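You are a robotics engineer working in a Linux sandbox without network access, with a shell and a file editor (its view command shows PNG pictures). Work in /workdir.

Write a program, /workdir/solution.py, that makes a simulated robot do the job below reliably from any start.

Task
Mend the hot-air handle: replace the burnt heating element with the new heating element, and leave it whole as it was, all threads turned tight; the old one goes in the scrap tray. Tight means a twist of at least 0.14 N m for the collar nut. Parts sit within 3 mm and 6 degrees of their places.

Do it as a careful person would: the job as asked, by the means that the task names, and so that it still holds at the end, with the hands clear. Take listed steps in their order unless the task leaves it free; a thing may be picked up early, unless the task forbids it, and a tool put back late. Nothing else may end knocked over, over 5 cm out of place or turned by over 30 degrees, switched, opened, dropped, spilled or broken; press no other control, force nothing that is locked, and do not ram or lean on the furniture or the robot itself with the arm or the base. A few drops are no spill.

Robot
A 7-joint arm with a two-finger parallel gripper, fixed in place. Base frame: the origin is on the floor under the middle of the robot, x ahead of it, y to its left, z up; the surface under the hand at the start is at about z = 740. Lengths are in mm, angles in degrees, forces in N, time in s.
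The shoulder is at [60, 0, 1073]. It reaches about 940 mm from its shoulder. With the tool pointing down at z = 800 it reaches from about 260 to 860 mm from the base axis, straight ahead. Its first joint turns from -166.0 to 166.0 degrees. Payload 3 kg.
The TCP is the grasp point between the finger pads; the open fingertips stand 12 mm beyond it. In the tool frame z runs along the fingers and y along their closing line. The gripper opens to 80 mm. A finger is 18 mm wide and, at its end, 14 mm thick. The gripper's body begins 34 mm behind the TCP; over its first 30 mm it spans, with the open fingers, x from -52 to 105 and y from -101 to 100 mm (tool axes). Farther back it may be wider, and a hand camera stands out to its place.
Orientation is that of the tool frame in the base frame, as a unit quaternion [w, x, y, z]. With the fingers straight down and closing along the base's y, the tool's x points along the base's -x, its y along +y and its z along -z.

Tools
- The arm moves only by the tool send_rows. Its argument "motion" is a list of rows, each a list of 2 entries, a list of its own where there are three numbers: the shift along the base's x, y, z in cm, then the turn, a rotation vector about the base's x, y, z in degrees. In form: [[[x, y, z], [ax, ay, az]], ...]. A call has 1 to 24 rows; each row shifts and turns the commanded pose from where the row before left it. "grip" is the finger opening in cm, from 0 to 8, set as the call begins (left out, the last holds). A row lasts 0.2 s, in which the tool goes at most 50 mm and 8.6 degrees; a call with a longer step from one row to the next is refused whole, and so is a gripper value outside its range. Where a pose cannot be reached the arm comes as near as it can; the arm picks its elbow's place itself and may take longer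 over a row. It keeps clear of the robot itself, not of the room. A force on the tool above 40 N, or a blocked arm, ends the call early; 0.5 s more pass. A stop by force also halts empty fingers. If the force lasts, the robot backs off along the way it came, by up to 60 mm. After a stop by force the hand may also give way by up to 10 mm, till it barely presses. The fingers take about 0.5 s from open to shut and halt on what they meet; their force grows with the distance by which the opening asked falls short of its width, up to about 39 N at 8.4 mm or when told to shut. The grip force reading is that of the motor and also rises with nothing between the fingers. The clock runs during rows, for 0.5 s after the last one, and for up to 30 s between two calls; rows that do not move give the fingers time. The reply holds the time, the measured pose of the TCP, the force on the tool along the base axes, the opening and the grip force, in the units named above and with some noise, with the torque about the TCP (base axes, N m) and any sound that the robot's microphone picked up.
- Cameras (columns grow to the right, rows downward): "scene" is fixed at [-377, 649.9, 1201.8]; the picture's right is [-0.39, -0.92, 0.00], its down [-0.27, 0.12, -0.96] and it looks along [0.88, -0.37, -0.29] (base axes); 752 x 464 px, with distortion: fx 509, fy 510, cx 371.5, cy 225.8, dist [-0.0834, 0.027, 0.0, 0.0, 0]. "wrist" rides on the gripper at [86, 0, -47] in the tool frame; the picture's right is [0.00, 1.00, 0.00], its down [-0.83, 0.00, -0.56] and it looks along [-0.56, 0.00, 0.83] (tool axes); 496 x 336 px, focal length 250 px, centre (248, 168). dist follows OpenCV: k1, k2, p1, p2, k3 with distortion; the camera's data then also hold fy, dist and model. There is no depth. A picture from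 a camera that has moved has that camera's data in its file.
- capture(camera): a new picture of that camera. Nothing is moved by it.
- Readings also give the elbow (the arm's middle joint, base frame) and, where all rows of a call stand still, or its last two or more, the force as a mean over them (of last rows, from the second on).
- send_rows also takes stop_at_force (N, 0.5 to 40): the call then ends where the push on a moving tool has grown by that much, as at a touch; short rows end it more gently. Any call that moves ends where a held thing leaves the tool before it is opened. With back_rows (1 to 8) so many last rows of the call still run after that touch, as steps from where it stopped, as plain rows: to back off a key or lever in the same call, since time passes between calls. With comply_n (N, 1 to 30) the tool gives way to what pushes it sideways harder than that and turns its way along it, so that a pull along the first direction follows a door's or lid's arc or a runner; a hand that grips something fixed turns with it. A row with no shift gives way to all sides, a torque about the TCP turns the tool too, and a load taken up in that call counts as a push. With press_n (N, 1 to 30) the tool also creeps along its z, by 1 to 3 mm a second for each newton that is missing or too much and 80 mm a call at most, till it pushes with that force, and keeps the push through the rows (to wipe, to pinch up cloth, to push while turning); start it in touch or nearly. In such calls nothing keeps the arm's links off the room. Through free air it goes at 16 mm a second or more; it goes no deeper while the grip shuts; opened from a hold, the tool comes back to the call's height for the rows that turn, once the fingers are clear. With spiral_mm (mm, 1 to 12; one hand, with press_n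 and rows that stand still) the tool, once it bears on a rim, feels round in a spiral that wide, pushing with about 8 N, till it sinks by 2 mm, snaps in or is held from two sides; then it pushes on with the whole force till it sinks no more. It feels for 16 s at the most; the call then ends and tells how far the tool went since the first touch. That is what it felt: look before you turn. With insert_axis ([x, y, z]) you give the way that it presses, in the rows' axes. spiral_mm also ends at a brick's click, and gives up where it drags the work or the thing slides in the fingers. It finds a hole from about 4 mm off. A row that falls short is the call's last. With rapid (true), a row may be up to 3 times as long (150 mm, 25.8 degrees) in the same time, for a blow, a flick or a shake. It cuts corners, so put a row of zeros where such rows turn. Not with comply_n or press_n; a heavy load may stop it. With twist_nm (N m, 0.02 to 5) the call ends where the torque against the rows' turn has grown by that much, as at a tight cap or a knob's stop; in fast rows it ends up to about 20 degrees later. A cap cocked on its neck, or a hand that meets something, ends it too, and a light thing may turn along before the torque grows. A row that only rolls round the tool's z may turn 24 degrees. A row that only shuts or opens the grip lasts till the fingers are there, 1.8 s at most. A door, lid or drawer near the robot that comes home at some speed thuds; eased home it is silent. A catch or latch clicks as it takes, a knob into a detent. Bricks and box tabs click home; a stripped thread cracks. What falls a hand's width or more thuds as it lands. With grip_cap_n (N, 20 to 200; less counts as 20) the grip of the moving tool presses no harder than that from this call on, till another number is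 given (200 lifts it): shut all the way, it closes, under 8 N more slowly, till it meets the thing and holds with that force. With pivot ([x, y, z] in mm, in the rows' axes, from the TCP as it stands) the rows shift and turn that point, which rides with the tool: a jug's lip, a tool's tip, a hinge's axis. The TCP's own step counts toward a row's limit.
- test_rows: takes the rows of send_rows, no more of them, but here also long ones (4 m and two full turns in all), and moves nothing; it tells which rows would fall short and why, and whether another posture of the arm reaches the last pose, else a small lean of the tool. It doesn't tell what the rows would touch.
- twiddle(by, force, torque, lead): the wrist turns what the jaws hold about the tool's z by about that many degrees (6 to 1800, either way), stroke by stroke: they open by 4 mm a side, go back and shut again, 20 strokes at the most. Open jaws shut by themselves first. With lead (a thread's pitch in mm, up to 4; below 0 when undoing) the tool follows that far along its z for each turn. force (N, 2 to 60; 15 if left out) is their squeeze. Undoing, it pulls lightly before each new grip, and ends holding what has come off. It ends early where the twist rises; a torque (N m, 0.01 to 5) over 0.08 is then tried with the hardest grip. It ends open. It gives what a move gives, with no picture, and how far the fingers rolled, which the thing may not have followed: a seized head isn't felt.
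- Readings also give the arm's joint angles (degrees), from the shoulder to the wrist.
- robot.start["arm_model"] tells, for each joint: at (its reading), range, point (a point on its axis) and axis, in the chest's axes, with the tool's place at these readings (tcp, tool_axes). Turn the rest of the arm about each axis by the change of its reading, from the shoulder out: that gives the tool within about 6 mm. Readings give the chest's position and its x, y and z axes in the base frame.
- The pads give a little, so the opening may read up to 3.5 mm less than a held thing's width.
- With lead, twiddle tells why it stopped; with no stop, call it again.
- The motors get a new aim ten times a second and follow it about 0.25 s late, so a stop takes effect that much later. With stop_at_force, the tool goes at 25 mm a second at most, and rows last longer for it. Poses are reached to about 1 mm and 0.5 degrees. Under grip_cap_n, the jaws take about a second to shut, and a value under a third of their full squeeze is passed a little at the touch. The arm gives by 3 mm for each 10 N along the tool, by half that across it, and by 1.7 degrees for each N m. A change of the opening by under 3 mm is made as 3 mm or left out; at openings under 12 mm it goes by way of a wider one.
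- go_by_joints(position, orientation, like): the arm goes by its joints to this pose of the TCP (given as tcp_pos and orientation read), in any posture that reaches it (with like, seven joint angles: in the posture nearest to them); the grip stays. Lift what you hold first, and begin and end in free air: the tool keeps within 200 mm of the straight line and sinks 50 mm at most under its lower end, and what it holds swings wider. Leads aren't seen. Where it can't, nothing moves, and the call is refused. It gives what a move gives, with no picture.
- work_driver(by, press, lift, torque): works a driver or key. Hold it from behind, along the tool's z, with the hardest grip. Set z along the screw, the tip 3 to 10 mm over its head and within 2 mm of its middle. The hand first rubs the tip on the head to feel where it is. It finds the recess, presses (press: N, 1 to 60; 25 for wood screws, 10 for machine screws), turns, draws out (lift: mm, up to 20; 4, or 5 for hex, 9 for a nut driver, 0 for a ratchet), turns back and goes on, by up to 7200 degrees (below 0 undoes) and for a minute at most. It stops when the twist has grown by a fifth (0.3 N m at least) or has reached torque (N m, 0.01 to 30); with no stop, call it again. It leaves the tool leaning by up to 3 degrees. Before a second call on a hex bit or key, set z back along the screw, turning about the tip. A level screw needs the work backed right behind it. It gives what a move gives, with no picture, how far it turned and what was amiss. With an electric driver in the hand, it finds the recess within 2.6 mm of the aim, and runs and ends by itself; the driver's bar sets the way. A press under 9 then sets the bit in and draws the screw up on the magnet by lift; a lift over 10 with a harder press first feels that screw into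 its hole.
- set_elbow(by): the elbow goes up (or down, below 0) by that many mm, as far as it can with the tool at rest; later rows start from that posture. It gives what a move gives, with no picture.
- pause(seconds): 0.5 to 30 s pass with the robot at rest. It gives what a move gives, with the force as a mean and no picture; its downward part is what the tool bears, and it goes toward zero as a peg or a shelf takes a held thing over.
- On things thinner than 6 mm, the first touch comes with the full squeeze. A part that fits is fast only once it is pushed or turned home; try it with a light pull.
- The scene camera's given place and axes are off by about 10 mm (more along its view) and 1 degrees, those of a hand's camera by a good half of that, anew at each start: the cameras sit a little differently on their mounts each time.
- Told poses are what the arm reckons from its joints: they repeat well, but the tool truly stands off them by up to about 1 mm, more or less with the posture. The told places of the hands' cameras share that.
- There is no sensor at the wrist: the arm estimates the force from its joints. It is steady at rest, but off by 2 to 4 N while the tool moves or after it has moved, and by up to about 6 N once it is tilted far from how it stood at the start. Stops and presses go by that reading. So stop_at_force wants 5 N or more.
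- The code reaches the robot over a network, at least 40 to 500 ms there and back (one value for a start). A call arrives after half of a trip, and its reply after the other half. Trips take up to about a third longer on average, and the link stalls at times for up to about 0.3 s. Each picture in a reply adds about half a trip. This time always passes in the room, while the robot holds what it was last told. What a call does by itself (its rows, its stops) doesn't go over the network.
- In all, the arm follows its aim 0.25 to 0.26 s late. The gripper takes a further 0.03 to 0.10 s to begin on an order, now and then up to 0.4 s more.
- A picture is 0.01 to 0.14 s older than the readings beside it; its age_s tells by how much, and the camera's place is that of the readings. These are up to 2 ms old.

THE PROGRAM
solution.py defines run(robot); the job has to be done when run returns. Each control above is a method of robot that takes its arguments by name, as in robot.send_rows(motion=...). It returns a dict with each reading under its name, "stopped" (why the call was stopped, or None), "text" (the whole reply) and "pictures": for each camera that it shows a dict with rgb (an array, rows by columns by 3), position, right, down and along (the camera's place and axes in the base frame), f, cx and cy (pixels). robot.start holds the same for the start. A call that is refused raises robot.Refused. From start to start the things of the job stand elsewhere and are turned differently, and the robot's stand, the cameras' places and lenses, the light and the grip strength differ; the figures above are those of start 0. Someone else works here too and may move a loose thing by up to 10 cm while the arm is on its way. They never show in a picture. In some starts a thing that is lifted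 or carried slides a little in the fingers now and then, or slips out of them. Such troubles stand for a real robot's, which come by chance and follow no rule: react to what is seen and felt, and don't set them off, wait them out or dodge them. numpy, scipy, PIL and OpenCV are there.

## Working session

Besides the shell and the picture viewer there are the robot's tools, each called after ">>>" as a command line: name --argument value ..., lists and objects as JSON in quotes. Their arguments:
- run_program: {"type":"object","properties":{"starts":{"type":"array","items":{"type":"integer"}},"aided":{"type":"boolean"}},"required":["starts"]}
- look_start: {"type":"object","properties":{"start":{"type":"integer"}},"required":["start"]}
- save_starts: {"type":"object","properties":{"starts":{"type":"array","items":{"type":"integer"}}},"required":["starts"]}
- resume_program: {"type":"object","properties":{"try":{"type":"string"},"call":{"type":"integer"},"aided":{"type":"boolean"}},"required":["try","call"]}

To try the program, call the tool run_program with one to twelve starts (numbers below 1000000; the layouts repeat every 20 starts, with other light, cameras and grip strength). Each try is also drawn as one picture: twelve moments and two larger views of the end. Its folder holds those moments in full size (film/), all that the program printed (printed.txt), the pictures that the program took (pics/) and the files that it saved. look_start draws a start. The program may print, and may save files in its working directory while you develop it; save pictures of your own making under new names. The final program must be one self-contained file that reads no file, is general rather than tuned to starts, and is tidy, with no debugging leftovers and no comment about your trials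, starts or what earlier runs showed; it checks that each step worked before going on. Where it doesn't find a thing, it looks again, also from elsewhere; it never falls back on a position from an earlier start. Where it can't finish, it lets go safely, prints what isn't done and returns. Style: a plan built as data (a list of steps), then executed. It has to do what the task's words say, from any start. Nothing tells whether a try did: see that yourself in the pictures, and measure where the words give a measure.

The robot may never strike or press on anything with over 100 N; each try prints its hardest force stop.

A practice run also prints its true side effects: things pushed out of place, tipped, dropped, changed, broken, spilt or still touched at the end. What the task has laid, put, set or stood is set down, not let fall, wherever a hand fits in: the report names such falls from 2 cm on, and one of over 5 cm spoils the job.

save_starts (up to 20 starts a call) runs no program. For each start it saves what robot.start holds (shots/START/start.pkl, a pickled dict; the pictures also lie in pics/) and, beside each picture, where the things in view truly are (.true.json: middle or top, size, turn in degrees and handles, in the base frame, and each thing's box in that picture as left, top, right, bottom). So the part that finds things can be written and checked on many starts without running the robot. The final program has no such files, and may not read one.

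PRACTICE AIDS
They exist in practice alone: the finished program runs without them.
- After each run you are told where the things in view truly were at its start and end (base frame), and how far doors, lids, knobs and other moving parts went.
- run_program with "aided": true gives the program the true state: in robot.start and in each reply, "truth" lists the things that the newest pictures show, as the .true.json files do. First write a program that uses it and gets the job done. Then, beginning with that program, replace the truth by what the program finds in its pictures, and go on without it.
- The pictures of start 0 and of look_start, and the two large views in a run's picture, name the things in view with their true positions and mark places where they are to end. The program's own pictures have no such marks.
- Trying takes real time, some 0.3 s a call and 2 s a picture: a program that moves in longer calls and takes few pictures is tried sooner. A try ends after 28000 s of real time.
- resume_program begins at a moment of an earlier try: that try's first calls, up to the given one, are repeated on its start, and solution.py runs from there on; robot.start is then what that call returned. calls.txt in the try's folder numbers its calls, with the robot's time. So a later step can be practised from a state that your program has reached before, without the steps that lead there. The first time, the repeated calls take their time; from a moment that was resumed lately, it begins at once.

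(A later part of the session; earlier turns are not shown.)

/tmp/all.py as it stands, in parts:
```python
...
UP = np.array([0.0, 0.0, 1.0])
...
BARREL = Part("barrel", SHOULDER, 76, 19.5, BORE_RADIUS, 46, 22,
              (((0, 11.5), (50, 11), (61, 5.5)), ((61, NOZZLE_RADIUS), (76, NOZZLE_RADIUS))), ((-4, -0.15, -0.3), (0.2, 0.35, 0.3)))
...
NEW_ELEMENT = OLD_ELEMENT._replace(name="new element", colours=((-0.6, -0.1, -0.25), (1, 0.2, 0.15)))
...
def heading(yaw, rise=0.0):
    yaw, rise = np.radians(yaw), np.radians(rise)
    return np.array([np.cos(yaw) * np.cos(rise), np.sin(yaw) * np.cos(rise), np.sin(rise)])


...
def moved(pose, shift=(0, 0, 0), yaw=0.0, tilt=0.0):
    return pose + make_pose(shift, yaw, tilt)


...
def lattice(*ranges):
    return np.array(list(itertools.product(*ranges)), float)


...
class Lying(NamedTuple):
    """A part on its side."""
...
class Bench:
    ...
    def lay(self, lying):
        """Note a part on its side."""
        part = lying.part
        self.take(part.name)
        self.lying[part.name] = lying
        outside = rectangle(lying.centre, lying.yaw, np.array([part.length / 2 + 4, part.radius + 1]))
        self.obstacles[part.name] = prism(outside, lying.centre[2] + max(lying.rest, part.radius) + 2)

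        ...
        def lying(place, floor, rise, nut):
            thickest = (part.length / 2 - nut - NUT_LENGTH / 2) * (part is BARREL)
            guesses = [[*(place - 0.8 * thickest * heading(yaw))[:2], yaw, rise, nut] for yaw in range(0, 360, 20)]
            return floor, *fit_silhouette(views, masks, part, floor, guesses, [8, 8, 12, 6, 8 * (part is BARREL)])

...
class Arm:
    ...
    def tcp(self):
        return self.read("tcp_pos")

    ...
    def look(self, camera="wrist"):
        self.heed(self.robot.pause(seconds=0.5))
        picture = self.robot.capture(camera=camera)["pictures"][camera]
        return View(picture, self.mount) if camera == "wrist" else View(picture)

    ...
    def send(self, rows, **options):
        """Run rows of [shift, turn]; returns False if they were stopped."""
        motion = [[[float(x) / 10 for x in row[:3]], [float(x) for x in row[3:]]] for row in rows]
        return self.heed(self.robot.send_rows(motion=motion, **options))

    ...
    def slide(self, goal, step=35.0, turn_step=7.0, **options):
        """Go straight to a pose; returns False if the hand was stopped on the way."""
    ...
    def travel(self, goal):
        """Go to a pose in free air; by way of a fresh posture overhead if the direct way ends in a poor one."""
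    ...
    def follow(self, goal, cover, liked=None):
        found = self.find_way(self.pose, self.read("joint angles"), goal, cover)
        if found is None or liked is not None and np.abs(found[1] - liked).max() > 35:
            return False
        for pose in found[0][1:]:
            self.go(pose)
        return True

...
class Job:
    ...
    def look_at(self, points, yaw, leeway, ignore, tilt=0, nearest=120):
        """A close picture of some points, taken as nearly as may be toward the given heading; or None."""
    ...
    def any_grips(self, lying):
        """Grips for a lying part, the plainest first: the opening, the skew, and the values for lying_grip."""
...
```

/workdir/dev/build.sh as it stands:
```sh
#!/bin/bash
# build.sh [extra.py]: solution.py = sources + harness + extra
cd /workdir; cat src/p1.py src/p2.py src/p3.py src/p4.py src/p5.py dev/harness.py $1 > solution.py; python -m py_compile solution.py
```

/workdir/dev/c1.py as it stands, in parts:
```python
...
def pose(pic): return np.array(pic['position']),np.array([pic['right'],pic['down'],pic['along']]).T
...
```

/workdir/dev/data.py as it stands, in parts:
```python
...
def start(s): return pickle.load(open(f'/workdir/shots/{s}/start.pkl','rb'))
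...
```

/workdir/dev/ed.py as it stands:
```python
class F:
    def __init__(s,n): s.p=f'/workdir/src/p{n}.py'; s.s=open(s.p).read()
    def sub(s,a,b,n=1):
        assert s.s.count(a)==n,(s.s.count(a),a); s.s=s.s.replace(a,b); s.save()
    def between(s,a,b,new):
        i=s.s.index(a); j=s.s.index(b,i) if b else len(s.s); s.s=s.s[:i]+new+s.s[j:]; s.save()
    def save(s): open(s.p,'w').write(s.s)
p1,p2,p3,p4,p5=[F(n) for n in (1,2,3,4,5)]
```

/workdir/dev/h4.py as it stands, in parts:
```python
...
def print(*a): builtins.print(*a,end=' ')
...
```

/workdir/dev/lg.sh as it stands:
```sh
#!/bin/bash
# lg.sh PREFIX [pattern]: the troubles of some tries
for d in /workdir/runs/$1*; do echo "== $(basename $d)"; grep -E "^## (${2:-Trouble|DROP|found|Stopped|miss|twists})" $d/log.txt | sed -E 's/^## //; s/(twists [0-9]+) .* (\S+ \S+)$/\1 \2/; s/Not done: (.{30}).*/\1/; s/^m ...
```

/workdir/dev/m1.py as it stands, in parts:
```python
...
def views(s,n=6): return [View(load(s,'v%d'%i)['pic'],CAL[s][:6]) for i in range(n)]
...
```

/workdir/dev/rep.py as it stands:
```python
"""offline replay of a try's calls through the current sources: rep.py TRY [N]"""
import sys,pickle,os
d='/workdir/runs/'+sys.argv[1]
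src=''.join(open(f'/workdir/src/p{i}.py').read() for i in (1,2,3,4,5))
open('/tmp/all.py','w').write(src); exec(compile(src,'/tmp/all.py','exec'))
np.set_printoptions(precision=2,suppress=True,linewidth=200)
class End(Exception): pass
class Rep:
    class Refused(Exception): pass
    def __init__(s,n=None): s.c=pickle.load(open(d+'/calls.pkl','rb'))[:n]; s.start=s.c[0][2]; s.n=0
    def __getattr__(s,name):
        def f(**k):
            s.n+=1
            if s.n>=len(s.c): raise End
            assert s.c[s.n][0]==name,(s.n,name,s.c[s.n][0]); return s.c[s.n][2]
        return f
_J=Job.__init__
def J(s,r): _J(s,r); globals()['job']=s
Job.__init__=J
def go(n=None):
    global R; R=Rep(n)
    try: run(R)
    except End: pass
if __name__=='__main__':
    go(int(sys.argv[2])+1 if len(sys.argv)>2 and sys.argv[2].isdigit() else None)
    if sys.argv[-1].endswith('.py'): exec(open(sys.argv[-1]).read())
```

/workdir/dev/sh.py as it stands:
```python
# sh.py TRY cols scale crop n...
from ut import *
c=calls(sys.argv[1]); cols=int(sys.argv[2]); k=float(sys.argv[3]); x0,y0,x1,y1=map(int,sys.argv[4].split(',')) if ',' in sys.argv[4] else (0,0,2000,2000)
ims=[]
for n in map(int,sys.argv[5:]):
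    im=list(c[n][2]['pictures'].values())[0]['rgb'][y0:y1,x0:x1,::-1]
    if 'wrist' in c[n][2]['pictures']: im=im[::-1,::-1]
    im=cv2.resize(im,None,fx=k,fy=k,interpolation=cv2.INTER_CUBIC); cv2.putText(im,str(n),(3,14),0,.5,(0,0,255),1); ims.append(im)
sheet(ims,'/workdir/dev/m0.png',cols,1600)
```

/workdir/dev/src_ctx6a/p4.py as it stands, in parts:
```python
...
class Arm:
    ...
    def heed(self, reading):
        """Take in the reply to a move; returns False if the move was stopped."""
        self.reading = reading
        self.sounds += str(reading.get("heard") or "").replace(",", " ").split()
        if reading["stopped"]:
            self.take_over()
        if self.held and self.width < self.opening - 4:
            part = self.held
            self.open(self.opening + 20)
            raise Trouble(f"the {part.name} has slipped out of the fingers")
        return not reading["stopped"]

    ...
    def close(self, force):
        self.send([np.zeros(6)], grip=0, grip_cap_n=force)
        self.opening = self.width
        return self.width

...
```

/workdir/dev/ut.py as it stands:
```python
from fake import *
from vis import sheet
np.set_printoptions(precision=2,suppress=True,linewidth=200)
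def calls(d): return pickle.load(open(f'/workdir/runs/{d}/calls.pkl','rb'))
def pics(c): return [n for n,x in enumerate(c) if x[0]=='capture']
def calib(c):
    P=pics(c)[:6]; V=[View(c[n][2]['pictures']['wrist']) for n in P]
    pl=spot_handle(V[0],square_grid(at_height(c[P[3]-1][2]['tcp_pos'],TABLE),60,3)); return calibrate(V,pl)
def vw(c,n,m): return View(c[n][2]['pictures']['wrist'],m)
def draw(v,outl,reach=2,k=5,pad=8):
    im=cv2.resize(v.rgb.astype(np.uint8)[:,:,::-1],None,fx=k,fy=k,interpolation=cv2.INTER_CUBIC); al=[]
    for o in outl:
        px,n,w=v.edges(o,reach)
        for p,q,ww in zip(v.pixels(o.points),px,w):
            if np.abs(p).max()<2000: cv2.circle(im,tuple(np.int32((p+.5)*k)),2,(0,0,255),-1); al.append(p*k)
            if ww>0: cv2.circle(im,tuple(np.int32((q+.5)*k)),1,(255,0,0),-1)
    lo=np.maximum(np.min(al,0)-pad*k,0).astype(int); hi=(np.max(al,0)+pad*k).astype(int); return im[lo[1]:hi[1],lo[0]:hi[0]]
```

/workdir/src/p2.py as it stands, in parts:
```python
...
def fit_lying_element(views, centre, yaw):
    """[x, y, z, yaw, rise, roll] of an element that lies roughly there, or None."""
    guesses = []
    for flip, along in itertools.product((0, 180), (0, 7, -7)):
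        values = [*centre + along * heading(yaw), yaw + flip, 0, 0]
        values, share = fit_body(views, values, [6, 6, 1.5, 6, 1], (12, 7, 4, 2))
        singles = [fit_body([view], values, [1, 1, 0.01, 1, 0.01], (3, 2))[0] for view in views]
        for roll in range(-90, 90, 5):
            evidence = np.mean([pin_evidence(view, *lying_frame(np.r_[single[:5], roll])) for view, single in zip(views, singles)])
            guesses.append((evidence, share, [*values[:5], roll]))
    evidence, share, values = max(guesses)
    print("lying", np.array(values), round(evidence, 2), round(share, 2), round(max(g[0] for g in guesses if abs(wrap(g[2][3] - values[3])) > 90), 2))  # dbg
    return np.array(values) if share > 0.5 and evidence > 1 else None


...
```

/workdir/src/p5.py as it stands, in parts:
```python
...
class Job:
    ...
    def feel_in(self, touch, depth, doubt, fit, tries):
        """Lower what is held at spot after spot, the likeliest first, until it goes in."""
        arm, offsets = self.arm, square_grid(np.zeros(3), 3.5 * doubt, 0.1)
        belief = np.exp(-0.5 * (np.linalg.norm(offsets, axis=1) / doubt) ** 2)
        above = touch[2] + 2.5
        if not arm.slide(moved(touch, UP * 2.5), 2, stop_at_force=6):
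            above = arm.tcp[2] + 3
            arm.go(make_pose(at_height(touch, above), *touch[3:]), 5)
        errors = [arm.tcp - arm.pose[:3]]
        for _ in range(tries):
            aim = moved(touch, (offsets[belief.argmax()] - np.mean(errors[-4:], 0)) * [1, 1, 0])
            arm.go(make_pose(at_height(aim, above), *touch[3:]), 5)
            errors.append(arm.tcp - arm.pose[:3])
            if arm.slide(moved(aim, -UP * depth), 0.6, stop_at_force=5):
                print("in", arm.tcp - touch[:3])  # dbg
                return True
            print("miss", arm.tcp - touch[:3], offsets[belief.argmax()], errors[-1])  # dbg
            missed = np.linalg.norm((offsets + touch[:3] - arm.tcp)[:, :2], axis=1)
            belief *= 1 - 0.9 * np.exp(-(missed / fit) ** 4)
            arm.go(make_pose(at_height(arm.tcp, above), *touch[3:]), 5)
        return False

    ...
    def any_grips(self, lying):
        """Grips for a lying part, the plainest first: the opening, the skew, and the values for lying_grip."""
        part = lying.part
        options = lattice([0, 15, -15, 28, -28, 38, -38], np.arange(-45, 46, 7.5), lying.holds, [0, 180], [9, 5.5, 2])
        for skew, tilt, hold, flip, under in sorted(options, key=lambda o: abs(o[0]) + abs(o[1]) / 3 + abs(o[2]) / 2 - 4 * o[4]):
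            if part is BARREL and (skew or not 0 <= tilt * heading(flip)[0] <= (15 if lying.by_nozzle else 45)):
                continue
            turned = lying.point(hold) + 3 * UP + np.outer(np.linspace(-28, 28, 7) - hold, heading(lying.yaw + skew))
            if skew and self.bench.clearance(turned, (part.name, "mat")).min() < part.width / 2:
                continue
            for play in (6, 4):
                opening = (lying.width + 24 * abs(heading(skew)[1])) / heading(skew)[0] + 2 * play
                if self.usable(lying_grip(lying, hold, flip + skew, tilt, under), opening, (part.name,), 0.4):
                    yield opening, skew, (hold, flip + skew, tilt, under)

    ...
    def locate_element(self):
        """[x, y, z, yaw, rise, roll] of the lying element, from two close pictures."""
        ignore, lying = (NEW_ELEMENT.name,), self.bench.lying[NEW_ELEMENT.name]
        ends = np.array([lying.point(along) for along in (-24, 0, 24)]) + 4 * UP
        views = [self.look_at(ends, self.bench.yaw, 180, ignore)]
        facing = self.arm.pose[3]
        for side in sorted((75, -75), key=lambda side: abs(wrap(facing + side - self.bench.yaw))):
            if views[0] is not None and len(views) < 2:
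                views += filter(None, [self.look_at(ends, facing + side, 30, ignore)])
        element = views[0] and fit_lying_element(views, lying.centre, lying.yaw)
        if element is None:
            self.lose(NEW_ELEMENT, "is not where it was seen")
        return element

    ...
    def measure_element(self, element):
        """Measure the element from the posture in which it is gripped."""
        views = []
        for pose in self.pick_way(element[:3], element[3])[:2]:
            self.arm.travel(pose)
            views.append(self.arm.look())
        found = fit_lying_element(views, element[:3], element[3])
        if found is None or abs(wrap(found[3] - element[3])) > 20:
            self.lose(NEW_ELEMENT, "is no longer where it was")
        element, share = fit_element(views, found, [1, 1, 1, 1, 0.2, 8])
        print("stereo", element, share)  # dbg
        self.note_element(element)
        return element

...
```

>>> resume_program --try "030_start43" --call 334 --aided true

```text
start 43: the program ran to its end; ended at 605 s after 2 calls; force stops 0; side effects: ha barrel is still touched; picture: runs/031_start43/film.png
truly, at the start (base frame, mm): steel barrel middle [256.0, 496.0, 896.0], turned -45.0 degrees; new heating element middle [277.0, 635.0, 747.0], turned 138.0 degrees; collar nut middle [256.0, 496.0, 856.0], turned -45.0 degrees; scrap top [368.0, 467.0, 744.0], turned -36.0 degrees
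truly, at the end (base frame, mm): steel barrel middle [257.0, 497.0, 908.0], turned -45.0 degrees; collar nut middle [257.0, 497.0, 867.0], turned -23.0 degrees; burnt heating element middle [364.0, 463.0, 752.0], turned -36.0 degrees; scrap top [368.0, 467.0, 744.0], turned -36.0 degrees; scrap tray middle [368.0, 467.0, 754.0], turned -36.0 degrees; parts mat middle [191.0, 597.0, 752.0], turned -32.0 degrees; leaflet middle [486.0, 667.0, 873.0], turned -42.0 degrees; washer middle [276.0, 252.0, 752.0], turned -45.0 degrees; open smartphone middle [441.0, 328.0, 754.0], turned -45.0 degrees; parts mat middle [415.0, 302.0, 745.0], turned -45.0 degrees; new screen middle [378.0, 265.0, 752.0], turned -45.0 degrees; red silicone pad middle [504.0, 391.0, 753.0], turned -45.0 degrees
[255.3, 497.3, 956.3]
t: 604.2
tcp_pos: [256.1, 497.3, 915.7]
orientation: [-0.001, -0.387, 0.922, 0.001]
ft_force: [0.2, 0.5, -1.2]
mean force: [0.31, -0.07, 3.06]
ft_torque: [0.08, 0.16, 0.09]
gripper_width: 22.1
grasp_force: 21.9
joint angles: [77.2, 10.8, -8.7, 130.1, 2.9, 39.2, 20.9]
elbow: [103.2, 133.0, 1367.9]
joints allow a turn about the tool's z of: [100.0, -230.0]
the tool went since the first touch: [0.6, -0.6, -0.5]
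chest position: [0.0, -0.1, 1073.0]
chest axes: [[1.0, 0.0, 0.0], [0.0, 1.0, 0.0], [0.0, 0.0, 1.0]]
stopped in row 3: it sank and bears again, or is held from two sides; the commanded pose is now the measured one
[('steel barrel', [257.0, 497.0, 908.0], -45.0, 1), ('new heating ', [256.0, 497.0, 882.0], -44.0, 0), ('collar nut', [257.0, 497.0, 867.0], -23.0, 1)]
```

```bash
cd /workdir; grep -B1 "## miss" runs/030_start43/log.txt | grep -v "^--" | paste - - | sed -E 's/^([0-9]+).*miss (\[[^]]*\]).*/\1 \2/' | tr '\n' ';'; cat > solution.py <<'EOF'
def run(robot):
    print(robot.start['tcp_pos'], robot.start['ft_force'])
    for k in range(4):
        r=robot.send_rows(motion=[[[0,0,-0.06],[0,0,0]]]*4+[[[0,0,0],[0,0,0]]], stop_at_force=14)
        print(r['tcp_pos'], r['ft_force'], r['stopped'])
EOF
```

```text
334 [-0.4 -0.1 -1.9];337 [0.9 0.7 0.6];340 [ 1.  -0.3  0.4];343 [-0.3  0.3 -1.5];346 [ 0.3 -0.1 -1.4];349 [ 0.3 -0.8 -1.5];352 [-0.4  0.1 -2.1];355 [ 0.1  1.1 -0.2];358 [-0.3 -0.7 -1.5];361 [-1.2 -0.2 -1.7];364 [-1.3  0.8  0.1];367 [0.  1.3 0.1];370 [-0.5  1.3  0.3];373 [ 0.1 -0.1 -1.9];
```

>>> resume_program --try "030_start43" --call 334

```text
start 43: the program ran to its end; ended at 607 s after 4 calls; force stops 0; side effects: ha barrel is still touched; picture: runs/032_start43/film.png
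truly, at the start (base frame, mm): steel barrel middle [256.0, 496.0, 896.0], turned -45.0 degrees; new heating element middle [277.0, 635.0, 747.0], turned 138.0 degrees; collar nut middle [256.0, 496.0, 856.0], turned -45.0 degrees; scrap top [368.0, 467.0, 744.0], turned -36.0 degrees
truly, at the end (base frame, mm): mica sleeve middle [256.0, 497.0, 885.0], turned 42.0 degrees; steel barrel middle [256.0, 497.0, 938.0], turned -45.0 degrees; collar nut middle [257.0, 498.0, 898.0], turned -23.0 degrees; burnt heating element middle [364.0, 463.0, 752.0], turned -36.0 degrees; scrap top [368.0, 467.0, 744.0], turned -36.0 degrees; scrap tray middle [368.0, 467.0, 754.0], turned -36.0 degrees; parts mat middle [191.0, 597.0, 752.0], turned -32.0 degrees; leaflet middle [486.0, 667.0, 873.0], turned -42.0 degrees; washer middle [276.0, 252.0, 752.0], turned -45.0 degrees; open smartphone middle [441.0, 328.0, 754.0], turned -45.0 degrees; parts mat middle [415.0, 302.0, 745.0], turned -45.0 degrees; new screen middle [378.0, 265.0, 752.0], turned -45.0 degrees; red silicone pad middle [504.0, 391.0, 753.0], turned -45.0 degrees
[255.3, 497.3, 956.3] [-1.0, 0.9, 1.1]
[255.2, 497.4, 953.9] [-1.0, 0.1, 1.5] None
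[255.5, 497.3, 951.4] [-0.1, -0.1, 1.5] None
[255.3, 497.3, 949.4] [0.4, 0.5, 0.1] None
[255.8, 497.6, 946.6] [0.0, -0.1, 0.6] None
```

>>> resume_program --try "030_start43" --call 349

```text
start 43: the program ran to its end; ended at 633 s after 4 calls; force stops 0; side effects: ha barrel is still touched; picture: runs/033_start43/film.png
truly, at the start (base frame, mm): steel barrel middle [256.0, 496.0, 896.0], turned -45.0 degrees; new heating element middle [277.0, 635.0, 747.0], turned 138.0 degrees; collar nut middle [256.0, 496.0, 856.0], turned -45.0 degrees; scrap top [368.0, 467.0, 744.0], turned -36.0 degrees
truly, at the end (base frame, mm): mica sleeve middle [256.0, 497.0, 885.0], turned 39.0 degrees; steel barrel middle [257.0, 497.0, 948.0], turned -46.0 degrees; collar nut middle [256.0, 497.0, 907.0], turned -24.0 degrees; burnt heating element middle [364.0, 463.0, 752.0], turned -36.0 degrees; scrap top [368.0, 467.0, 744.0], turned -36.0 degrees; scrap tray middle [368.0, 467.0, 754.0], turned -36.0 degrees; parts mat middle [191.0, 597.0, 752.0], turned -32.0 degrees; leaflet middle [486.0, 667.0, 873.0], turned -42.0 degrees; washer middle [276.0, 252.0, 752.0], turned -45.0 degrees; open smartphone middle [441.0, 328.0, 754.0], turned -45.0 degrees; parts mat middle [415.0, 302.0, 745.0], turned -45.0 degrees; new screen middle [378.0, 265.0, 752.0], turned -45.0 degrees; red silicone pad middle [504.0, 391.0, 753.0], turned -45.0 degrees
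[255.9, 496.5, 956.6] [0.8, 1.5, 1.2]
[256.0, 496.3, 956.6] [0.1, 2.3, 4.4] None
[256.0, 496.9, 956.5] [-1.0, -0.3, 10.7] None
[256.6, 497.0, 956.2] [-0.9, 0.8, 14.2] None
[256.7, 497.4, 955.8] [0.3, 2.2, 17.4] None
```

```bash
cd /workdir; cat > solution.py <<'EOF'
def run(robot):
    z=[[0,0,0],[0,0,0]]
    print(robot.start['t'], robot.start['tcp_pos'])
    r=robot.send_rows(motion=[z]*3, press_n=8, spiral_mm=3)
    print(r['t'], r['tcp_pos'], r['ft_force'], r['stopped'], r.get('heard'), [l for l in r['text'].split('\n') if 'first touch' in l])
    r=robot.capture(camera='wrist')
    print([(t['name'][:12], t['centre'], t['yaw'], t.get('tilt')) for t in r.get('truth') or [] if any(w in t['name'] for w in ('new heat', 'nut', 'barrel', 'sleeve'))])
EOF
grep -B1 "## miss" runs/028_start9/log.txt | grep -v "^--" | paste - - | sed -E 's/^([0-9]+).*miss (\[[^]]*\]).*/\1 \2/' | tr '\n' ';'; grep -E "## (held|socket)" runs/028_start9/log.txt
```

```text
364 [-0.   0.3 -0.1];367 [-0.3  0.1 -0.4];370 [ 0.7  0.1 -0.2];373 [ 0.1 -0.3 -0.4];376 [-0.7 -0.1 -0.3];379 [ 0.5 -1.  -0.4];382 [-0.4 -1.4 -0.3];385 [-0.4 -0.3 -0.5];388 [ 0.2  0.5 -0.6];391 [-0.5  1.  -0.5];394 [ 0.8 -0.4 -0.4];397 [ 0.3 -0.4 -0.4];400 [-0.7 -1.6 -0.4];403 [ 0.5 -1.9 -0.4];464 [-0.3 -0.3 -1.1];## held [242.1 416.7 747.3 -23.1   0.  -48.2] 1.0
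## socket [ -5.    1.4 120.4] 0.7741867539233453 0.55 [334.3 567.4 887.9 177.6  44.8]
## held again [243.2 416.4 747.3 -23.    0.  -48.4] 0.8333333333333334
## held [243.2 417.6 747.6 336.9  -0.1 -52.5] 1.0
## socket [ -1.4   0.2 120.8] -3.879274373518342 0.75 [334.3 566.5 888.5 173.2  44.8]
## held again [244.2 417.1 747.6 337.1  -0.1 -52.8] 0.7857142857142857
```

>>> resume_program --try "030_start43" --call 349 --aided true

```text
start 43: the program ran to its end; ended at 629 s after 2 calls; force stops 0; side effects: ha barrel is still touched; picture: runs/034_start43/film.png
truly, at the start (base frame, mm): steel barrel middle [256.0, 496.0, 896.0], turned -45.0 degrees; new heating element middle [277.0, 635.0, 747.0], turned 138.0 degrees; collar nut middle [256.0, 496.0, 856.0], turned -45.0 degrees; scrap top [368.0, 467.0, 744.0], turned -36.0 degrees
truly, at the end (base frame, mm): mica sleeve middle [256.0, 497.0, 885.0], turned 33.0 degrees; steel barrel middle [257.0, 498.0, 948.0], turned -45.0 degrees; collar nut middle [257.0, 498.0, 908.0], turned -23.0 degrees; burnt heating element middle [364.0, 463.0, 752.0], turned -36.0 degrees; scrap top [368.0, 467.0, 744.0], turned -36.0 degrees; scrap tray middle [368.0, 467.0, 754.0], turned -36.0 degrees; parts mat middle [191.0, 597.0, 752.0], turned -32.0 degrees; leaflet middle [486.0, 667.0, 873.0], turned -42.0 degrees; washer middle [276.0, 252.0, 752.0], turned -45.0 degrees; open smartphone middle [441.0, 328.0, 754.0], turned -45.0 degrees; parts mat middle [415.0, 302.0, 745.0], turned -45.0 degrees; new screen middle [378.0, 265.0, 752.0], turned -45.0 degrees; red silicone pad middle [504.0, 391.0, 753.0], turned -45.0 degrees
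625.3 [255.9, 496.5, 956.6]
628.5 [256.8, 498.3, 955.9] [1.5, 0.9, 0.3] stopped in row 3: it sank and bears again, or is held from two sides; the commanded pose is now the measured one pop ['the tool went since the first touch: [1.0, 1.6, -0.5]']
[('mica sleeve', [256.0, 497.0, 885.0], 33.0, 1), ('steel barrel', [257.0, 498.0, 948.0], -45.0, 1), ('collar nut', [257.0, 498.0, 907.0], -23.0, 1)]
```

>>> resume_program --try "030_start43" --call 367 --aided true

```text
start 43: the program ran to its end; ended at 665 s after 2 calls; force stops 0; side effects: ha barrel is still touched; picture: runs/035_start43/film.png
truly, at the start (base frame, mm): steel barrel middle [256.0, 496.0, 896.0], turned -45.0 degrees; new heating element middle [277.0, 635.0, 747.0], turned 138.0 degrees; collar nut middle [256.0, 496.0, 856.0], turned -45.0 degrees; scrap top [368.0, 467.0, 744.0], turned -36.0 degrees
truly, at the end (base frame, mm): steel barrel middle [255.0, 497.0, 896.0], turned -45.0 degrees; collar nut middle [256.0, 496.0, 861.0], turned -22.0 degrees; burnt heating element middle [364.0, 463.0, 752.0], turned -36.0 degrees; scrap top [368.0, 467.0, 744.0], turned -36.0 degrees; scrap tray middle [368.0, 467.0, 754.0], turned -36.0 degrees; parts mat middle [191.0, 597.0, 752.0], turned -32.0 degrees; washer middle [276.0, 252.0, 752.0], turned -45.0 degrees; leaflet middle [486.0, 667.0, 873.0], turned -42.0 degrees; open smartphone middle [441.0, 328.0, 754.0], turned -45.0 degrees; parts mat middle [415.0, 302.0, 745.0], turned -45.0 degrees; new screen middle [378.0, 265.0, 752.0], turned -45.0 degrees; red silicone pad middle [504.0, 391.0, 753.0], turned -45.0 degrees
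656.9 [255.5, 498.8, 958.3]
664.0 [253.9, 497.3, 905.3] [0.8, 0.6, 1.3] stopped in row 3: it sank and bears again, or is held from two sides; the commanded pose is now the measured one None ['the tool went since the first touch: [-1.7, -1.3, -52.4]']
[('mica sleeve', [255.0, 497.0, 885.0], 30.0, 0), ('steel barrel', [255.0, 497.0, 896.0], -45.0, 1), ('collar nut', [256.0, 496.0, 861.0], -22.0, 0)]
```

```bash
cd /workdir/dev; cat > e_.py <<'EOF'
from ed import *
p4.sub('''        self.send([np.zeros(6)], grip=0, grip_cap_n=force)
''','''        for _ in range(3):  # a stop by force halts the fingers
            if self.send([np.zeros(6)], grip=0, grip_cap_n=force):
                break
''')
p4.sub("if self.held and self.width < self.opening - 4:","if self.held and (self.width < self.opening - 4 or reading[\"grasp_force\"] < 3):")
p5.sub('''            if arm.slide(moved(aim, -UP * depth), 0.6, stop_at_force=5):
''','''            inside = moved(aim, -UP * depth)
            if arm.slide(inside, 0.6, stop_at_force=5) or arm.tcp[2] < touch[2] - 0.8 and arm.slide(inside, 0.6, stop_at_force=9):
''')
p5.sub('''        views = []
        for side in (1, -1):
            arm.travel(moved(pose, 35 * UP + side * 30 * heading(pose[3] + 90)))
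            views.append(arm.look())
        socket''','''        views, above = [], moved(pose, 35 * UP)
        for side in (30, -30):
            arm.travel(above)
            arm.follow(moved(above, side * heading(pose[3] + 90)), arm.cover)
            views.append(arm.look())
        socket''')
p2.sub('''            guesses.append((evidence, share, [*values[:5], roll]))
    evidence, share, values = max(guesses)
''','''            guesses.append((evidence, share, [*values[:5], roll]))
    evidence, share, values = max(guesses, key=lambda guess: guess[0] + 3 * guess[1])
''')
p2.sub("if share > 0.5 and evidence > 1 else None","if share > (0.5 if evidence > 1 else 0.88) else None")
p5.sub("views = [self.look_at(ends, self.bench.yaw, 180, ignore)]","views = [self.look_at(ends, self.bench.yaw + 50 * self.searches, 180, ignore)]")
p5.between("        options = lattice([0, 15, -15, 28, -28, 38, -38]","            if part is BARREL and (skew",'''        options = lattice([0, 15, -15, 28, -28, 38, -38], np.arange(-45, 46, 2.5), lying.holds, [0, 180], [9, 5.5, 2])
        costs = np.abs(options) @ [1, 1 / 3, 1 / 2, 0, -4] + 50 * (options[:, 1] % 15 > 0)
        for skew, tilt, hold, flip, under in options[np.argsort(costs, kind="stable")]:
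''')
EOF
python e_.py; cd ..; bash dev/build.sh; cat > dev/i5.py <<'EOF'
import time
t=time.time()
l=Lying(NEW_ELEMENT,np.array([443.25, 767.36, 748.15]),283.1); job.bench.lay(l)
for k,g in zip(range(6),job.any_grips(l)): print(np.round(g[:2],1),np.array(g[2]),round(time.time()-t,1))
EOF
python dev/rep.py 030_start53 262 dev/i5.py 2>&1 | tail -7 | cut -c1-200
```

```text
holes 89.87316712572695 1.0
[ 41.7 -28. ] [  0.  152.   20.    5.5] 10.7
[ 37.7 -28. ] [  0.  152.   20.    5.5] 10.7
[ 41.7 -28. ] [  8.  -28.  -20.    5.5] 12.3
[ 37.7 -28. ] [  8.  -28.  -20.    5.5] 12.3
[ 41.7 -28. ] [  8.  152.   20.    5.5] 12.4
[ 37.7 -28. ] [  8.  152.   20.    5.5] 12.4
```

```bash
cd /workdir; cat dev/drop.py; bash dev/build.sh dev/drop.py
```

```text
# ---- dev: let parts go on their way
import random
_send, _take, _state = Arm.send, Job.take, {}
def _t(job, part, *a, **k):
    _take(job, part, *a, **k)
    if 'rnd' not in _state: _state['rnd'] = random.Random(int(job.robot.start['pictures']['wrist']['rgb'].astype(int).sum())); _state['n'] = {}
    r = _state['rnd']; step = sys._getframe(1).f_code.co_name
    _state['left'] = None
    if _state['n'].get(part.name, 0) < 1 and r.random() < DROP.get(part.name, 0):
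        _state['left'] = r.uniform(*DIST)
def _s(arm, rows, **o):
    if arm.held and _state.get('left') is not None:
        d = np.cumsum([np.linalg.norm(r[:3]) for r in rows])
        if d[-1] < _state['left'] or 'stop_at_force' in o: _state['left'] -= d[-1]
        else:
            k = int(np.searchsorted(d, _state['left'])); _state['left'] = None; _state['n'][arm.held.name] = 1
            if k: _send(arm, rows[:k])
            m = [[[float(x) / 10 for x in row[:3]], [float(x) for x in row[3:]]] for row in rows[k:k + 2]]
            arm.robot.send_rows(motion=m, grip=(arm.opening + 7) / 10)
            arm.reading = arm.robot.send_rows(motion=[[[0, 0, 0], [0, 0, 0]]], grip=0); arm.take_over()
            print('DROP', arm.held.name, arm.tcp)
            return arm.heed(arm.reading)
    return _send(arm, rows, **o)
Arm.send, Job.take = _s, _t
DROP = {'barrel': 0.5, 'sleeve': 0.5, 'old element': 0.6, 'new element': 0.5}
DIST = (70, 330)
SHOW = ('Stopped', 'The handle')
```

>>> run_program --starts '[46,47,48,49,52,54]' --aided true

```text
start 46: the program ran to its end; ended at 857 s after 519 calls; force stops 0; side effects: none; picture: runs/036_start46/film.png
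truly, at the start (base frame, mm): steel barrel middle [532.0, 70.0, 896.0], turned -90.0 degrees; new heating element middle [577.0, 171.0, 747.0], turned -119.0 degrees; collar nut middle [532.0, 70.0, 856.0], turned -90.0 degrees; scrap top [599.0, -31.0, 744.0], turned -86.0 degrees; washer middle [373.0, -243.0, 752.0], turned -90.0 degrees; end fence middle [402.0, -306.0, 750.0], turned 90.0 degrees; washer middle [373.0, -201.0, 752.0], turned -90.0 degrees; new screen middle [455.0, -180.0, 752.0], turned -90.0 degrees; washer middle [373.0, -159.0, 752.0], turned -90.0 degrees
truly, at the end (base frame, mm): mica sleeve middle [532.0, 70.0, 885.0], turned -66.0 degrees; steel barrel middle [420.0, 319.0, 778.0], turned -97.0 degrees; new heating element middle [532.0, 70.0, 882.0], turned -90.0 degrees; burnt heating element middle [599.0, -29.0, 752.0], turned -87.0 degrees; scrap top [599.0, -31.0, 744.0], turned -86.0 degrees; scrap tray middle [599.0, -31.0, 754.0], turned -86.0 degrees; parts mat middle [638.0, 79.0, 752.0], turned -92.0 degrees; leaflet middle [797.0, 27.0, 873.0], turned -88.0 degrees; open smartphone middle [544.0, -180.0, 754.0], turned -90.0 degrees; parts mat middle [507.0, -180.0, 745.0], turned -90.0 degrees; new screen middle [455.0, -180.0, 752.0], turned -90.0 degrees; red silicone pad middle [633.0, -180.0, 753.0], turned -90.0 degrees; washer middle [373.0, -117.0, 752.0], turned -90.0 degrees; washer middle [373.0, -159.0, 752.0], turned -90.0 degrees; washer middle [373.0, -201.0, 752.0], turned -90.0 degrees; washer middle [373.0, -243.0, 752.0], turned -90.0 degrees
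Stopped. Not done: put the barrel back; make sure that the element has stayed home; screw the collar nut tight; take the hand clear.

start 47: the program ran to its end; ended at 562 s after 334 calls; force stops 0; side effects: none; picture: runs/036_start47/film.png
truly, at the start (base frame, mm): steel barrel middle [682.0, 220.0, 896.0], turned -90.0 degrees; new heating element middle [742.0, 266.0, 748.0], turned -154.0 degrees; collar nut middle [682.0, 220.0, 856.0], turned -90.0 degrees; scrap top [733.0, 121.0, 744.0], turned -96.0 degrees
truly, at the end (base frame, mm): mica sleeve middle [682.0, 220.0, 885.0], turned -90.0 degrees; steel barrel middle [619.0, 124.0, 753.0], turned -89.0 degrees; new heating element middle [742.0, 266.0, 748.0], turned -154.0 degrees; collar nut middle [582.0, 122.0, 758.0], turned -88.0 degrees; burnt heating element middle [682.0, 220.0, 882.0], turned -90.0 degrees; scrap top [733.0, 121.0, 744.0], turned -96.0 degrees; washer middle [523.0, 33.0, 752.0], turned -90.0 degrees; washer middle [523.0, -9.0, 752.0], turned -90.0 degrees; new screen middle [605.0, -30.0, 752.0], turned -90.0 degrees; scrap tray middle [733.0, 121.0, 754.0], turned -96.0 degrees; washer middle [523.0, -51.0, 752.0], turned -90.0 degrees; open smartphone middle [694.0, -30.0, 754.0], turned -90.0 degrees; parts mat middle [657.0, -30.0, 745.0], turned -90.0 degrees; washer middle [523.0, -93.0, 752.0], turned -90.0 degrees; red silicone pad middle [783.0, -30.0, 753.0], turned -90.0 degrees; end fence middle [552.0, -156.0, 750.0], turned 90.0 degrees
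Stopped. Not done: stand the barrel aside, with the nut on it; stand the sleeve aside; lay the burnt element in the scrap tray; see what has moved meanwhile; look how the socket's holes lie; plug the new element in and press it home; put the sleeve back; put the barrel back; make sure that the element has stayed home; screw the collar nut tight; take the hand clear.

start 48: the program ran to its end; ended at 1148 s after 677 calls; force stops 0; side effects: ha burnt was dropped, not set down; picture: runs/036_start48/film.png
truly, at the start (base frame, mm): steel barrel middle [482.0, 170.0, 896.0], turned -90.0 degrees; new heating element middle [375.0, 89.0, 747.0], turned 28.0 degrees; collar nut middle [482.0, 170.0, 856.0], turned -90.0 degrees; scrap top [559.0, 66.0, 744.0], turned -85.0 degrees; washer middle [323.0, -143.0, 752.0], turned -90.0 degrees; end fence middle [352.0, -206.0, 750.0], turned 90.0 degrees; washer middle [323.0, -101.0, 752.0], turned -90.0 degrees; new screen middle [405.0, -80.0, 752.0], turned -90.0 degrees; washer middle [323.0, -59.0, 752.0], turned -90.0 degrees; clamp bar middle [322.0, -315.0, 745.0], turned 0.0 degrees; clamp bar middle [382.0, -315.0, 745.0], turned 0.0 degrees; washer middle [323.0, -17.0, 752.0], turned -90.0 degrees; parts mat middle [457.0, -80.0, 745.0], turned -90.0 degrees; open smartphone middle [494.0, -80.0, 754.0], turned -90.0 degrees; end fence middle [352.0, -425.0, 750.0], turned -90.0 degrees
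truly, at the end (base frame, mm): steel barrel middle [482.0, 170.0, 896.0], turned -84.0 degrees; collar nut middle [482.0, 170.0, 856.0], turned -61.0 degrees; burnt heating element middle [587.0, 69.0, 752.0], turned -85.0 degrees; scrap top [558.0, 66.0, 744.0], turned -85.0 degrees; scrap tray middle [558.0, 66.0, 754.0], turned -85.0 degrees; parts mat middle [585.0, 239.0, 752.0], turned -120.0 degrees; leaflet middle [773.0, 136.0, 873.0], turned -88.0 degrees; open smartphone middle [494.0, -80.0, 754.0], turned -90.0 degrees; red silicone pad middle [583.0, -80.0, 753.0], turned -90.0 degrees; parts mat middle [457.0, -80.0, 745.0], turned -90.0 degrees; new screen middle [405.0, -80.0, 752.0], turned -90.0 degrees; washer middle [323.0, -17.0, 752.0], turned -90.0 degrees; washer middle [323.0, -59.0, 752.0], turned -90.0 degrees; washer middle [323.0, -101.0, 752.0], turned -90.0 degrees; washer middle [323.0, -143.0, 752.0], turned -90.0 degrees
The handle is mended.

start 49: the program ran to its end; ended at 951 s after 498 calls; force stops 0; side effects: ha burnt was dropped, not set down; picture: runs/036_start49/film.png
truly, at the start (base frame, mm): steel barrel middle [327.0, 567.0, 896.0], turned -45.0 degrees; new heating element middle [273.0, 492.0, 747.0], turned 48.0 degrees; collar nut middle [327.0, 567.0, 856.0], turned -45.0 degrees; scrap top [421.0, 512.0, 744.0], turned -39.0 degrees
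truly, at the end (base frame, mm): steel barrel middle [326.0, 568.0, 896.0], turned -45.0 degrees; collar nut middle [327.0, 567.0, 856.0], turned -21.0 degrees; burnt heating element middle [443.0, 510.0, 752.0], turned 120.0 degrees; scrap top [421.0, 512.0, 744.0], turned -39.0 degrees; scrap tray middle [421.0, 512.0, 754.0], turned -39.0 degrees; leaflet middle [547.0, 733.0, 873.0], turned -43.0 degrees; parts mat middle [291.0, 683.0, 752.0], turned -68.0 degrees; open smartphone middle [512.0, 399.0, 754.0], turned -45.0 degrees; red silicone pad middle [575.0, 462.0, 753.0], turned -45.0 degrees; parts mat middle [486.0, 373.0, 745.0], turned -45.0 degrees; new screen middle [449.0, 336.0, 752.0], turned -45.0 degrees; washer middle [346.0, 322.0, 752.0], turned -45.0 degrees; washer middle [376.0, 293.0, 752.0], turned -45.0 degrees; washer middle [406.0, 263.0, 752.0], turned -45.0 degrees; washer middle [436.0, 233.0, 752.0], turned -45.0 degrees
The handle is mended.

start 52: the program ran to its end; ended at 1045 s after 560 calls; force stops 0; side effects: none; picture: runs/036_start52/film.png
truly, at the start (base frame, mm): steel barrel middle [326.0, 497.0, 896.0], turned -45.0 degrees; new heating element middle [247.0, 447.0, 747.0], turned -143.0 degrees; collar nut middle [326.0, 497.0, 856.0], turned -45.0 degrees; scrap top [440.0, 466.0, 744.0], turned -39.0 degrees; washer middle [346.0, 252.0, 752.0], turned -45.0 degrees; parts mat middle [309.0, 625.0, 752.0], turned -36.0 degrees
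truly, at the end (base frame, mm): steel barrel middle [327.0, 497.0, 896.0], turned -160.0 degrees; collar nut middle [326.0, 497.0, 856.0], turned -118.0 degrees; burnt heating element middle [439.0, 469.0, 752.0], turned -40.0 degrees; scrap top [440.0, 466.0, 744.0], turned -39.0 degrees; scrap tray middle [440.0, 466.0, 754.0], turned -39.0 degrees; open smartphone middle [512.0, 328.0, 754.0], turned -45.0 degrees; parts mat middle [309.0, 625.0, 752.0], turned -36.0 degrees; leaflet middle [565.0, 677.0, 873.0], turned -42.0 degrees; red silicone pad middle [575.0, 391.0, 753.0], turned -45.0 degrees; parts mat middle [486.0, 302.0, 745.0], turned -45.0 degrees; new screen middle [449.0, 265.0, 752.0], turned -45.0 degrees; washer middle [346.0, 252.0, 752.0], turned -45.0 degrees; washer middle [376.0, 222.0, 752.0], turned -45.0 degrees; washer middle [406.0, 192.0, 752.0], turned -45.0 degrees; washer middle [436.0, 163.0, 752.0], turned -45.0 degrees
The handle is mended.

start 54: the program ran to its end; ended at 1053 s after 555 calls; force stops 0; side effects: none; picture: runs/036_start54/film.png
truly, at the start (base frame, mm): steel barrel middle [326.0, 567.0, 896.0], turned -45.0 degrees; new heating element middle [249.0, 538.0, 747.0], turned -98.0 degrees; collar nut middle [326.0, 567.0, 856.0], turned -45.0 degrees; scrap top [444.0, 530.0, 744.0], turned -45.0 degrees; washer middle [346.0, 323.0, 752.0], turned -45.0 degrees; scrap tray middle [444.0, 530.0, 754.0], turned -45.0 degrees; parts mat middle [349.0, 676.0, 752.0], turned -33.0 degrees; washer middle [376.0, 293.0, 752.0], turned -45.0 degrees; new screen middle [449.0, 336.0, 752.0], turned -45.0 degrees
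truly, at the end (base frame, mm): steel barrel middle [327.0, 568.0, 896.0], turned -45.0 degrees; collar nut middle [326.0, 567.0, 856.0], turned -21.0 degrees; burnt heating element middle [435.0, 531.0, 752.0], turned -74.0 degrees; scrap top [444.0, 530.0, 744.0], turned -45.0 degrees; scrap tray middle [444.0, 530.0, 754.0], turned -45.0 degrees; parts mat middle [349.0, 676.0, 752.0], turned -33.0 degrees; leaflet middle [561.0, 744.0, 873.0], turned -48.0 degrees; open smartphone middle [512.0, 399.0, 754.0], turned -45.0 degrees; red silicone pad middle [575.0, 462.0, 753.0], turned -45.0 degrees; parts mat middle [486.0, 373.0, 745.0], turned -45.0 degrees; new screen middle [449.0, 336.0, 752.0], turned -45.0 degrees; washer middle [346.0, 323.0, 752.0], turned -45.0 degrees
The handle is mended.
```

```bash
cd /workdir; bash dev/lg.sh 036 "Trouble|DROP|found|Stopped|raise|in tray"
```

```text
== 036_start46
in tray 567
DROP new element [ 566.2  176.9 1003.3]
Trouble: the new element has slipped out of the fingers.
found new element [533.4 188.9 748.4] [158.5   2.3   0. ] 0.86 [33 19 17]
DROP sleeve [502.1 379.2 912.2]
Trouble: the sleeve has slipped out of the fingers.
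found sleeve [485.5 341.5 754.7] [ 60.5 -12.6   0. ] 0.46 [39 23 16]
found sleeve [499.7 199.9 749.1] [26.   0.2  0. ] 0.80 [34 25 18]
raise [520.6 210.1 758.  206.   20. ] [592.9 361.5 790.2 168.6 -69.8]
DROP barrel [420.8 319.6 976.1]
Trouble: the barrel has slipped out of the fingers.
found barrel [563.7 174.6 760.7] [326.7 -14.5  28.7] 0.61 [59 58 49]
Trouble: the barrel was not between the fingers.
found barrel [561.7 178.5 762.3] [326.3 -17.3  27.1] 0.55 [54 52 51]
Trouble: the barrel was not between the fingers.
found barrel [579.9 159.2 756.4] [142.   10.4   7.4] 0.62 [59 58 55]
5 Trouble: there is no room to grip the barrel.
Stopped. put the barrel back; make sure
== 036_start47
DROP barrel [552.1 130.1 926.1]
Trouble: the barrel has slipped out of the fingers.
found barrel [606.4 124.1 757.3] [ 5.4 -6.7 52. ] 0.85 [82 74 64]
Trouble: the fingers met something on their way down.
found barrel [606.  124.6 757.5] [ 4.2 -5.7 52.9] 0.86 [83 76 62]
Trouble: the fingers met something on their way down.
found barrel [606.3 124.1 756.9] [ 3.4 -8.3 50.5] 0.83 [80 74 57]
Trouble: the fingers met something on their way down.
found barrel [606.  123.8 757.5] [ 5.  -9.3 50.2] 0.83 [81 74 62]
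Trouble: the fingers met something on their way down.
found barrel [606.3 124.6 757.2] [ 3.9 -7.2 50.4] 0.86 [82 74 70]
Trouble: the fingers met something on their way down.
found barrel [606.7 123.7 757.1] [ 3.4 -8.7 51.7] 0.82 [78 73 51]
Trouble: the fingers met something on their way down.
found barrel [606.4 123.8 757.2] [ 4.7 -7.1 54.3] 0.83 [80 75 69]
Trouble: the fingers met something on their way down.
Stopped. stand the barrel aside, with t
== 036_start48
DROP barrel [412.1 300.4 925.6]
Trouble: the barrel has slipped out of the fingers.
found barrel [411.6 304.4 778. ] [  0. -90.   0.] 0.74 [56 53 52]
DROP sleeve [484.5 228.5 930.8]
Trouble: the sleeve has slipped out of the fingers.
found sleeve [195.8 241.7 756.8] [53.4 17.7  0. ] 0.17 [9 8 7]
DROP old element [558.9  67.1 826.5]
Trouble: the old element has slipped out of the fingers.
found old element [592.1  70.5 751.5] [0.  0.1 0. ] 0.54 [31 19 14]
DROP new element [487.4 163.8 922.4]
Trouble: the new element has slipped out of the fingers.
found new element [367.1  50.8 749.5] [58.4  4.9  0. ] 0.84 [43 22 22]
Trouble: the new element has slipped out of the fingers.
found new element [376.6  50.9 749.8] [53.7  5.7  0. ] 0.82 [35 23 23]
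Trouble: a place is out of the arm's reach.
== 036_start49
DROP barrel [326.7 566.6 986.3]
Trouble: the barrel has slipped out of the fingers.
found barrel [ -0.7 511.7 753.9] [130.4  13.3  -1.7] 0.28 [26 26 24]
DROP sleeve [111.  626.3 848.4]
Trouble: the sleeve has slipped out of the fingers.
found sleeve [150.  614.9 767. ] [  0. -90.   0.] 0.72 [49 19  7]
DROP old element [421.8 513.6 916.8]
Trouble: the old element has slipped out of the fingers.
found old element [448.4 513.5 753.3] [26.8 -4.3  0. ] 0.54 [36 16 16]
== 036_start52
DROP barrel [354.6 369.4 836. ]
Trouble: the barrel has slipped out of the fingers.
found barrel [382.8 353.3 757.5] [168.5   8.6  12. ] 0.83 [80 77 58]
found barrel [157.9 485.2 756.7] [258.3  16.6  14.2] 0.77 [75 68 41]
raise [160.4 497.4 758.9 258.3  20. ] [189.8 683.6 789.2 214.6 -72.6]
in tray 637
DROP sleeve [184.8 535.2 883.3]
Trouble: the sleeve has slipped out of the fingers.
found sleeve [170.9 580.5 749.2] [51.3  0.4  0. ] 0.85 [29 27 14]
raise [185.5 598.6 758.2 231.3  20. ] [275.6 409.  790.3 196.4 -69.6]
== 036_start54
DROP sleeve [269.6 582.9 935. ]
Trouble: the sleeve has slipped out of the fingers.
found sleeve [143.2 590.  749.3] [128.3  -0.6   0. ] 0.60 [28  7  5]
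found sleeve [148.6 509.7 751.1] [-8.7  4.6  0. ] 0.66 [58 36 34]
raise [170.3 506.4 758.1 171.3  20. ] [137.8 704.9 789.4 218.4 -65.4]
in tray 637
DROP new element [196.9 537.6 798.7]
Trouble: the new element has slipped out of the fingers.
found new element [207.6 538.1 748.4] [38.2 -2.2  0. ] 0.81 [29 13 13]
```

```bash
cd /workdir; grep -E "PIC.*lift_lying" runs/036_start46/log.txt | cut -c1-30 | tr '\n' ' '; echo; grep -E "PIC.*lift_lying" runs/036_start47/log.txt | cut -c1-10 | tr '\n' ' '; grep -A6 "DROP barrel" runs/036_start46/log.txt | cut -c1-160; grep "PIC" runs/036_start46/log.txt | tail -1 | cut -c60-400;  grep -m2 "## grip" runs/036_start47/log.txt; grep -B2 -m1 "met something" runs/036_start47/log.txt | cut -c1-200
```

```text
221 PIC look<lift_lying<relay< 225 PIC look<lift_lying<relay< 357 PIC look<lift_lying<relay< 362 PIC look<lift_lying<relay< 395 PIC look<lift_lying<stand_ 399 PIC look<lift_lying<stand_ 468 PIC look<lift_lying<relay< 
179 PIC lo 204 PIC lo 230 PIC lo 255 PIC lo 280 PIC lo 306 PIC lo 331 PIC lo ## DROP barrel [420.8 319.6 976.1]
443 t739.0 _s<open<heed<_s<slide<go {'grip': 4.2} p[420.8, 319.6, 976.1] F[1.6, -2.4, -0.5] Tz-0.14 w42.6 q[ 22  -3  19 138   2  45  40]  
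## Trouble: the barrel has slipped out of the fingers.
444 t742.2 _s<slide<get_clear<carry_out {'stop_at_force': 25} p[421.0, 319.6, 1036.1] F[0.4, -0.3, -1.5] Tz-0.13 w42.6 q[ 22  -9  18 134   3  54  39]  
445 t743.2 _s<slide<go<<genexpr><withdraw<get_clear {} p[421.3, 319.7, 1069.9] F[0.8, -2.4, -1.5] Tz-0.13 w42.6 q[ 22 -11  18 131   3  59  38]  
446 t745.7 _s<slide<go<travel<survey_view<survey {} p[423.1, 53.9, 1070.0] F[1.8, -0.5, -0.3] Tz-0.08 w42.6 q[ 11 -32  -3 150  -2  62   2]  
447 t746.8 look<survey_view<survey<look_for<fetch<put_back {'seconds': 0.5} p[423.1, 53.8, 1069.9] F[1.8, -0.2, -1.0] Tz-0.06 w42.6 q[ 11 -32  -3 150  -2  62   
mica sleeve', [532.0, 70.0, 885.0], -66.0, 180), ('steel barrel', [420.0, 319.0, 778.0], -97.0, 0), ('new heating ', [532.0, 70.0, 882.0], -90.0, 0), ('collar nut', [420.0, 319.0, 749.0], -68.0, 0), ('burnt heatin', [599.0, -29.0, 752.0], -87.0, 90)]
## grip [574.7 121.1 764.    5.4   0. ] 22.0 -32.0 0.0 lay [530.5 284.1 764.  124.4   0. ]
## grip [574.3 122.3 763.7   4.2   0. ] 22.0 -32.0 0.0 lay [530.6 284.  763.7 124.4   0. ]
179 PIC look<lift_lying<relay<stand_up<fetch<set_aside [('steel barrel', [621.0, 124.0, 753.0], -89.0, 97), ('new heating ', [742.0, 266.0, 748.0], -154.0, 90), ('collar nut', [583.0, 122.0, 759.0], -
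180 t312.1 _s<slide<descend<take<_t<lift_lying {'stop_at_force': 10} p[575.1, 121.9, 786.6] F[-0.3, 0.8, 0.6] Tz0.0 w20.9 q[ 10  27   2 130  -2  22   9] stopped in row 7: the force on the tool changed
## Trouble: the fingers met something on their way down.
```

```bash
cd /workdir/dev; grep -E "PIC.*survey" ../runs/036_start46/log.txt | cut -d' ' -f1 | tail -18 | tr '\n' ' '; python sh.py 036_start46 3 1.0 all 448 451 454 463 468; cp m0.png m1.png; python sh.py 036_start47 1 1.6 all 179
```

```text
448 451 454 457 460 463 477 480 483 486 489 492 503 506 509 512 515 518 
```

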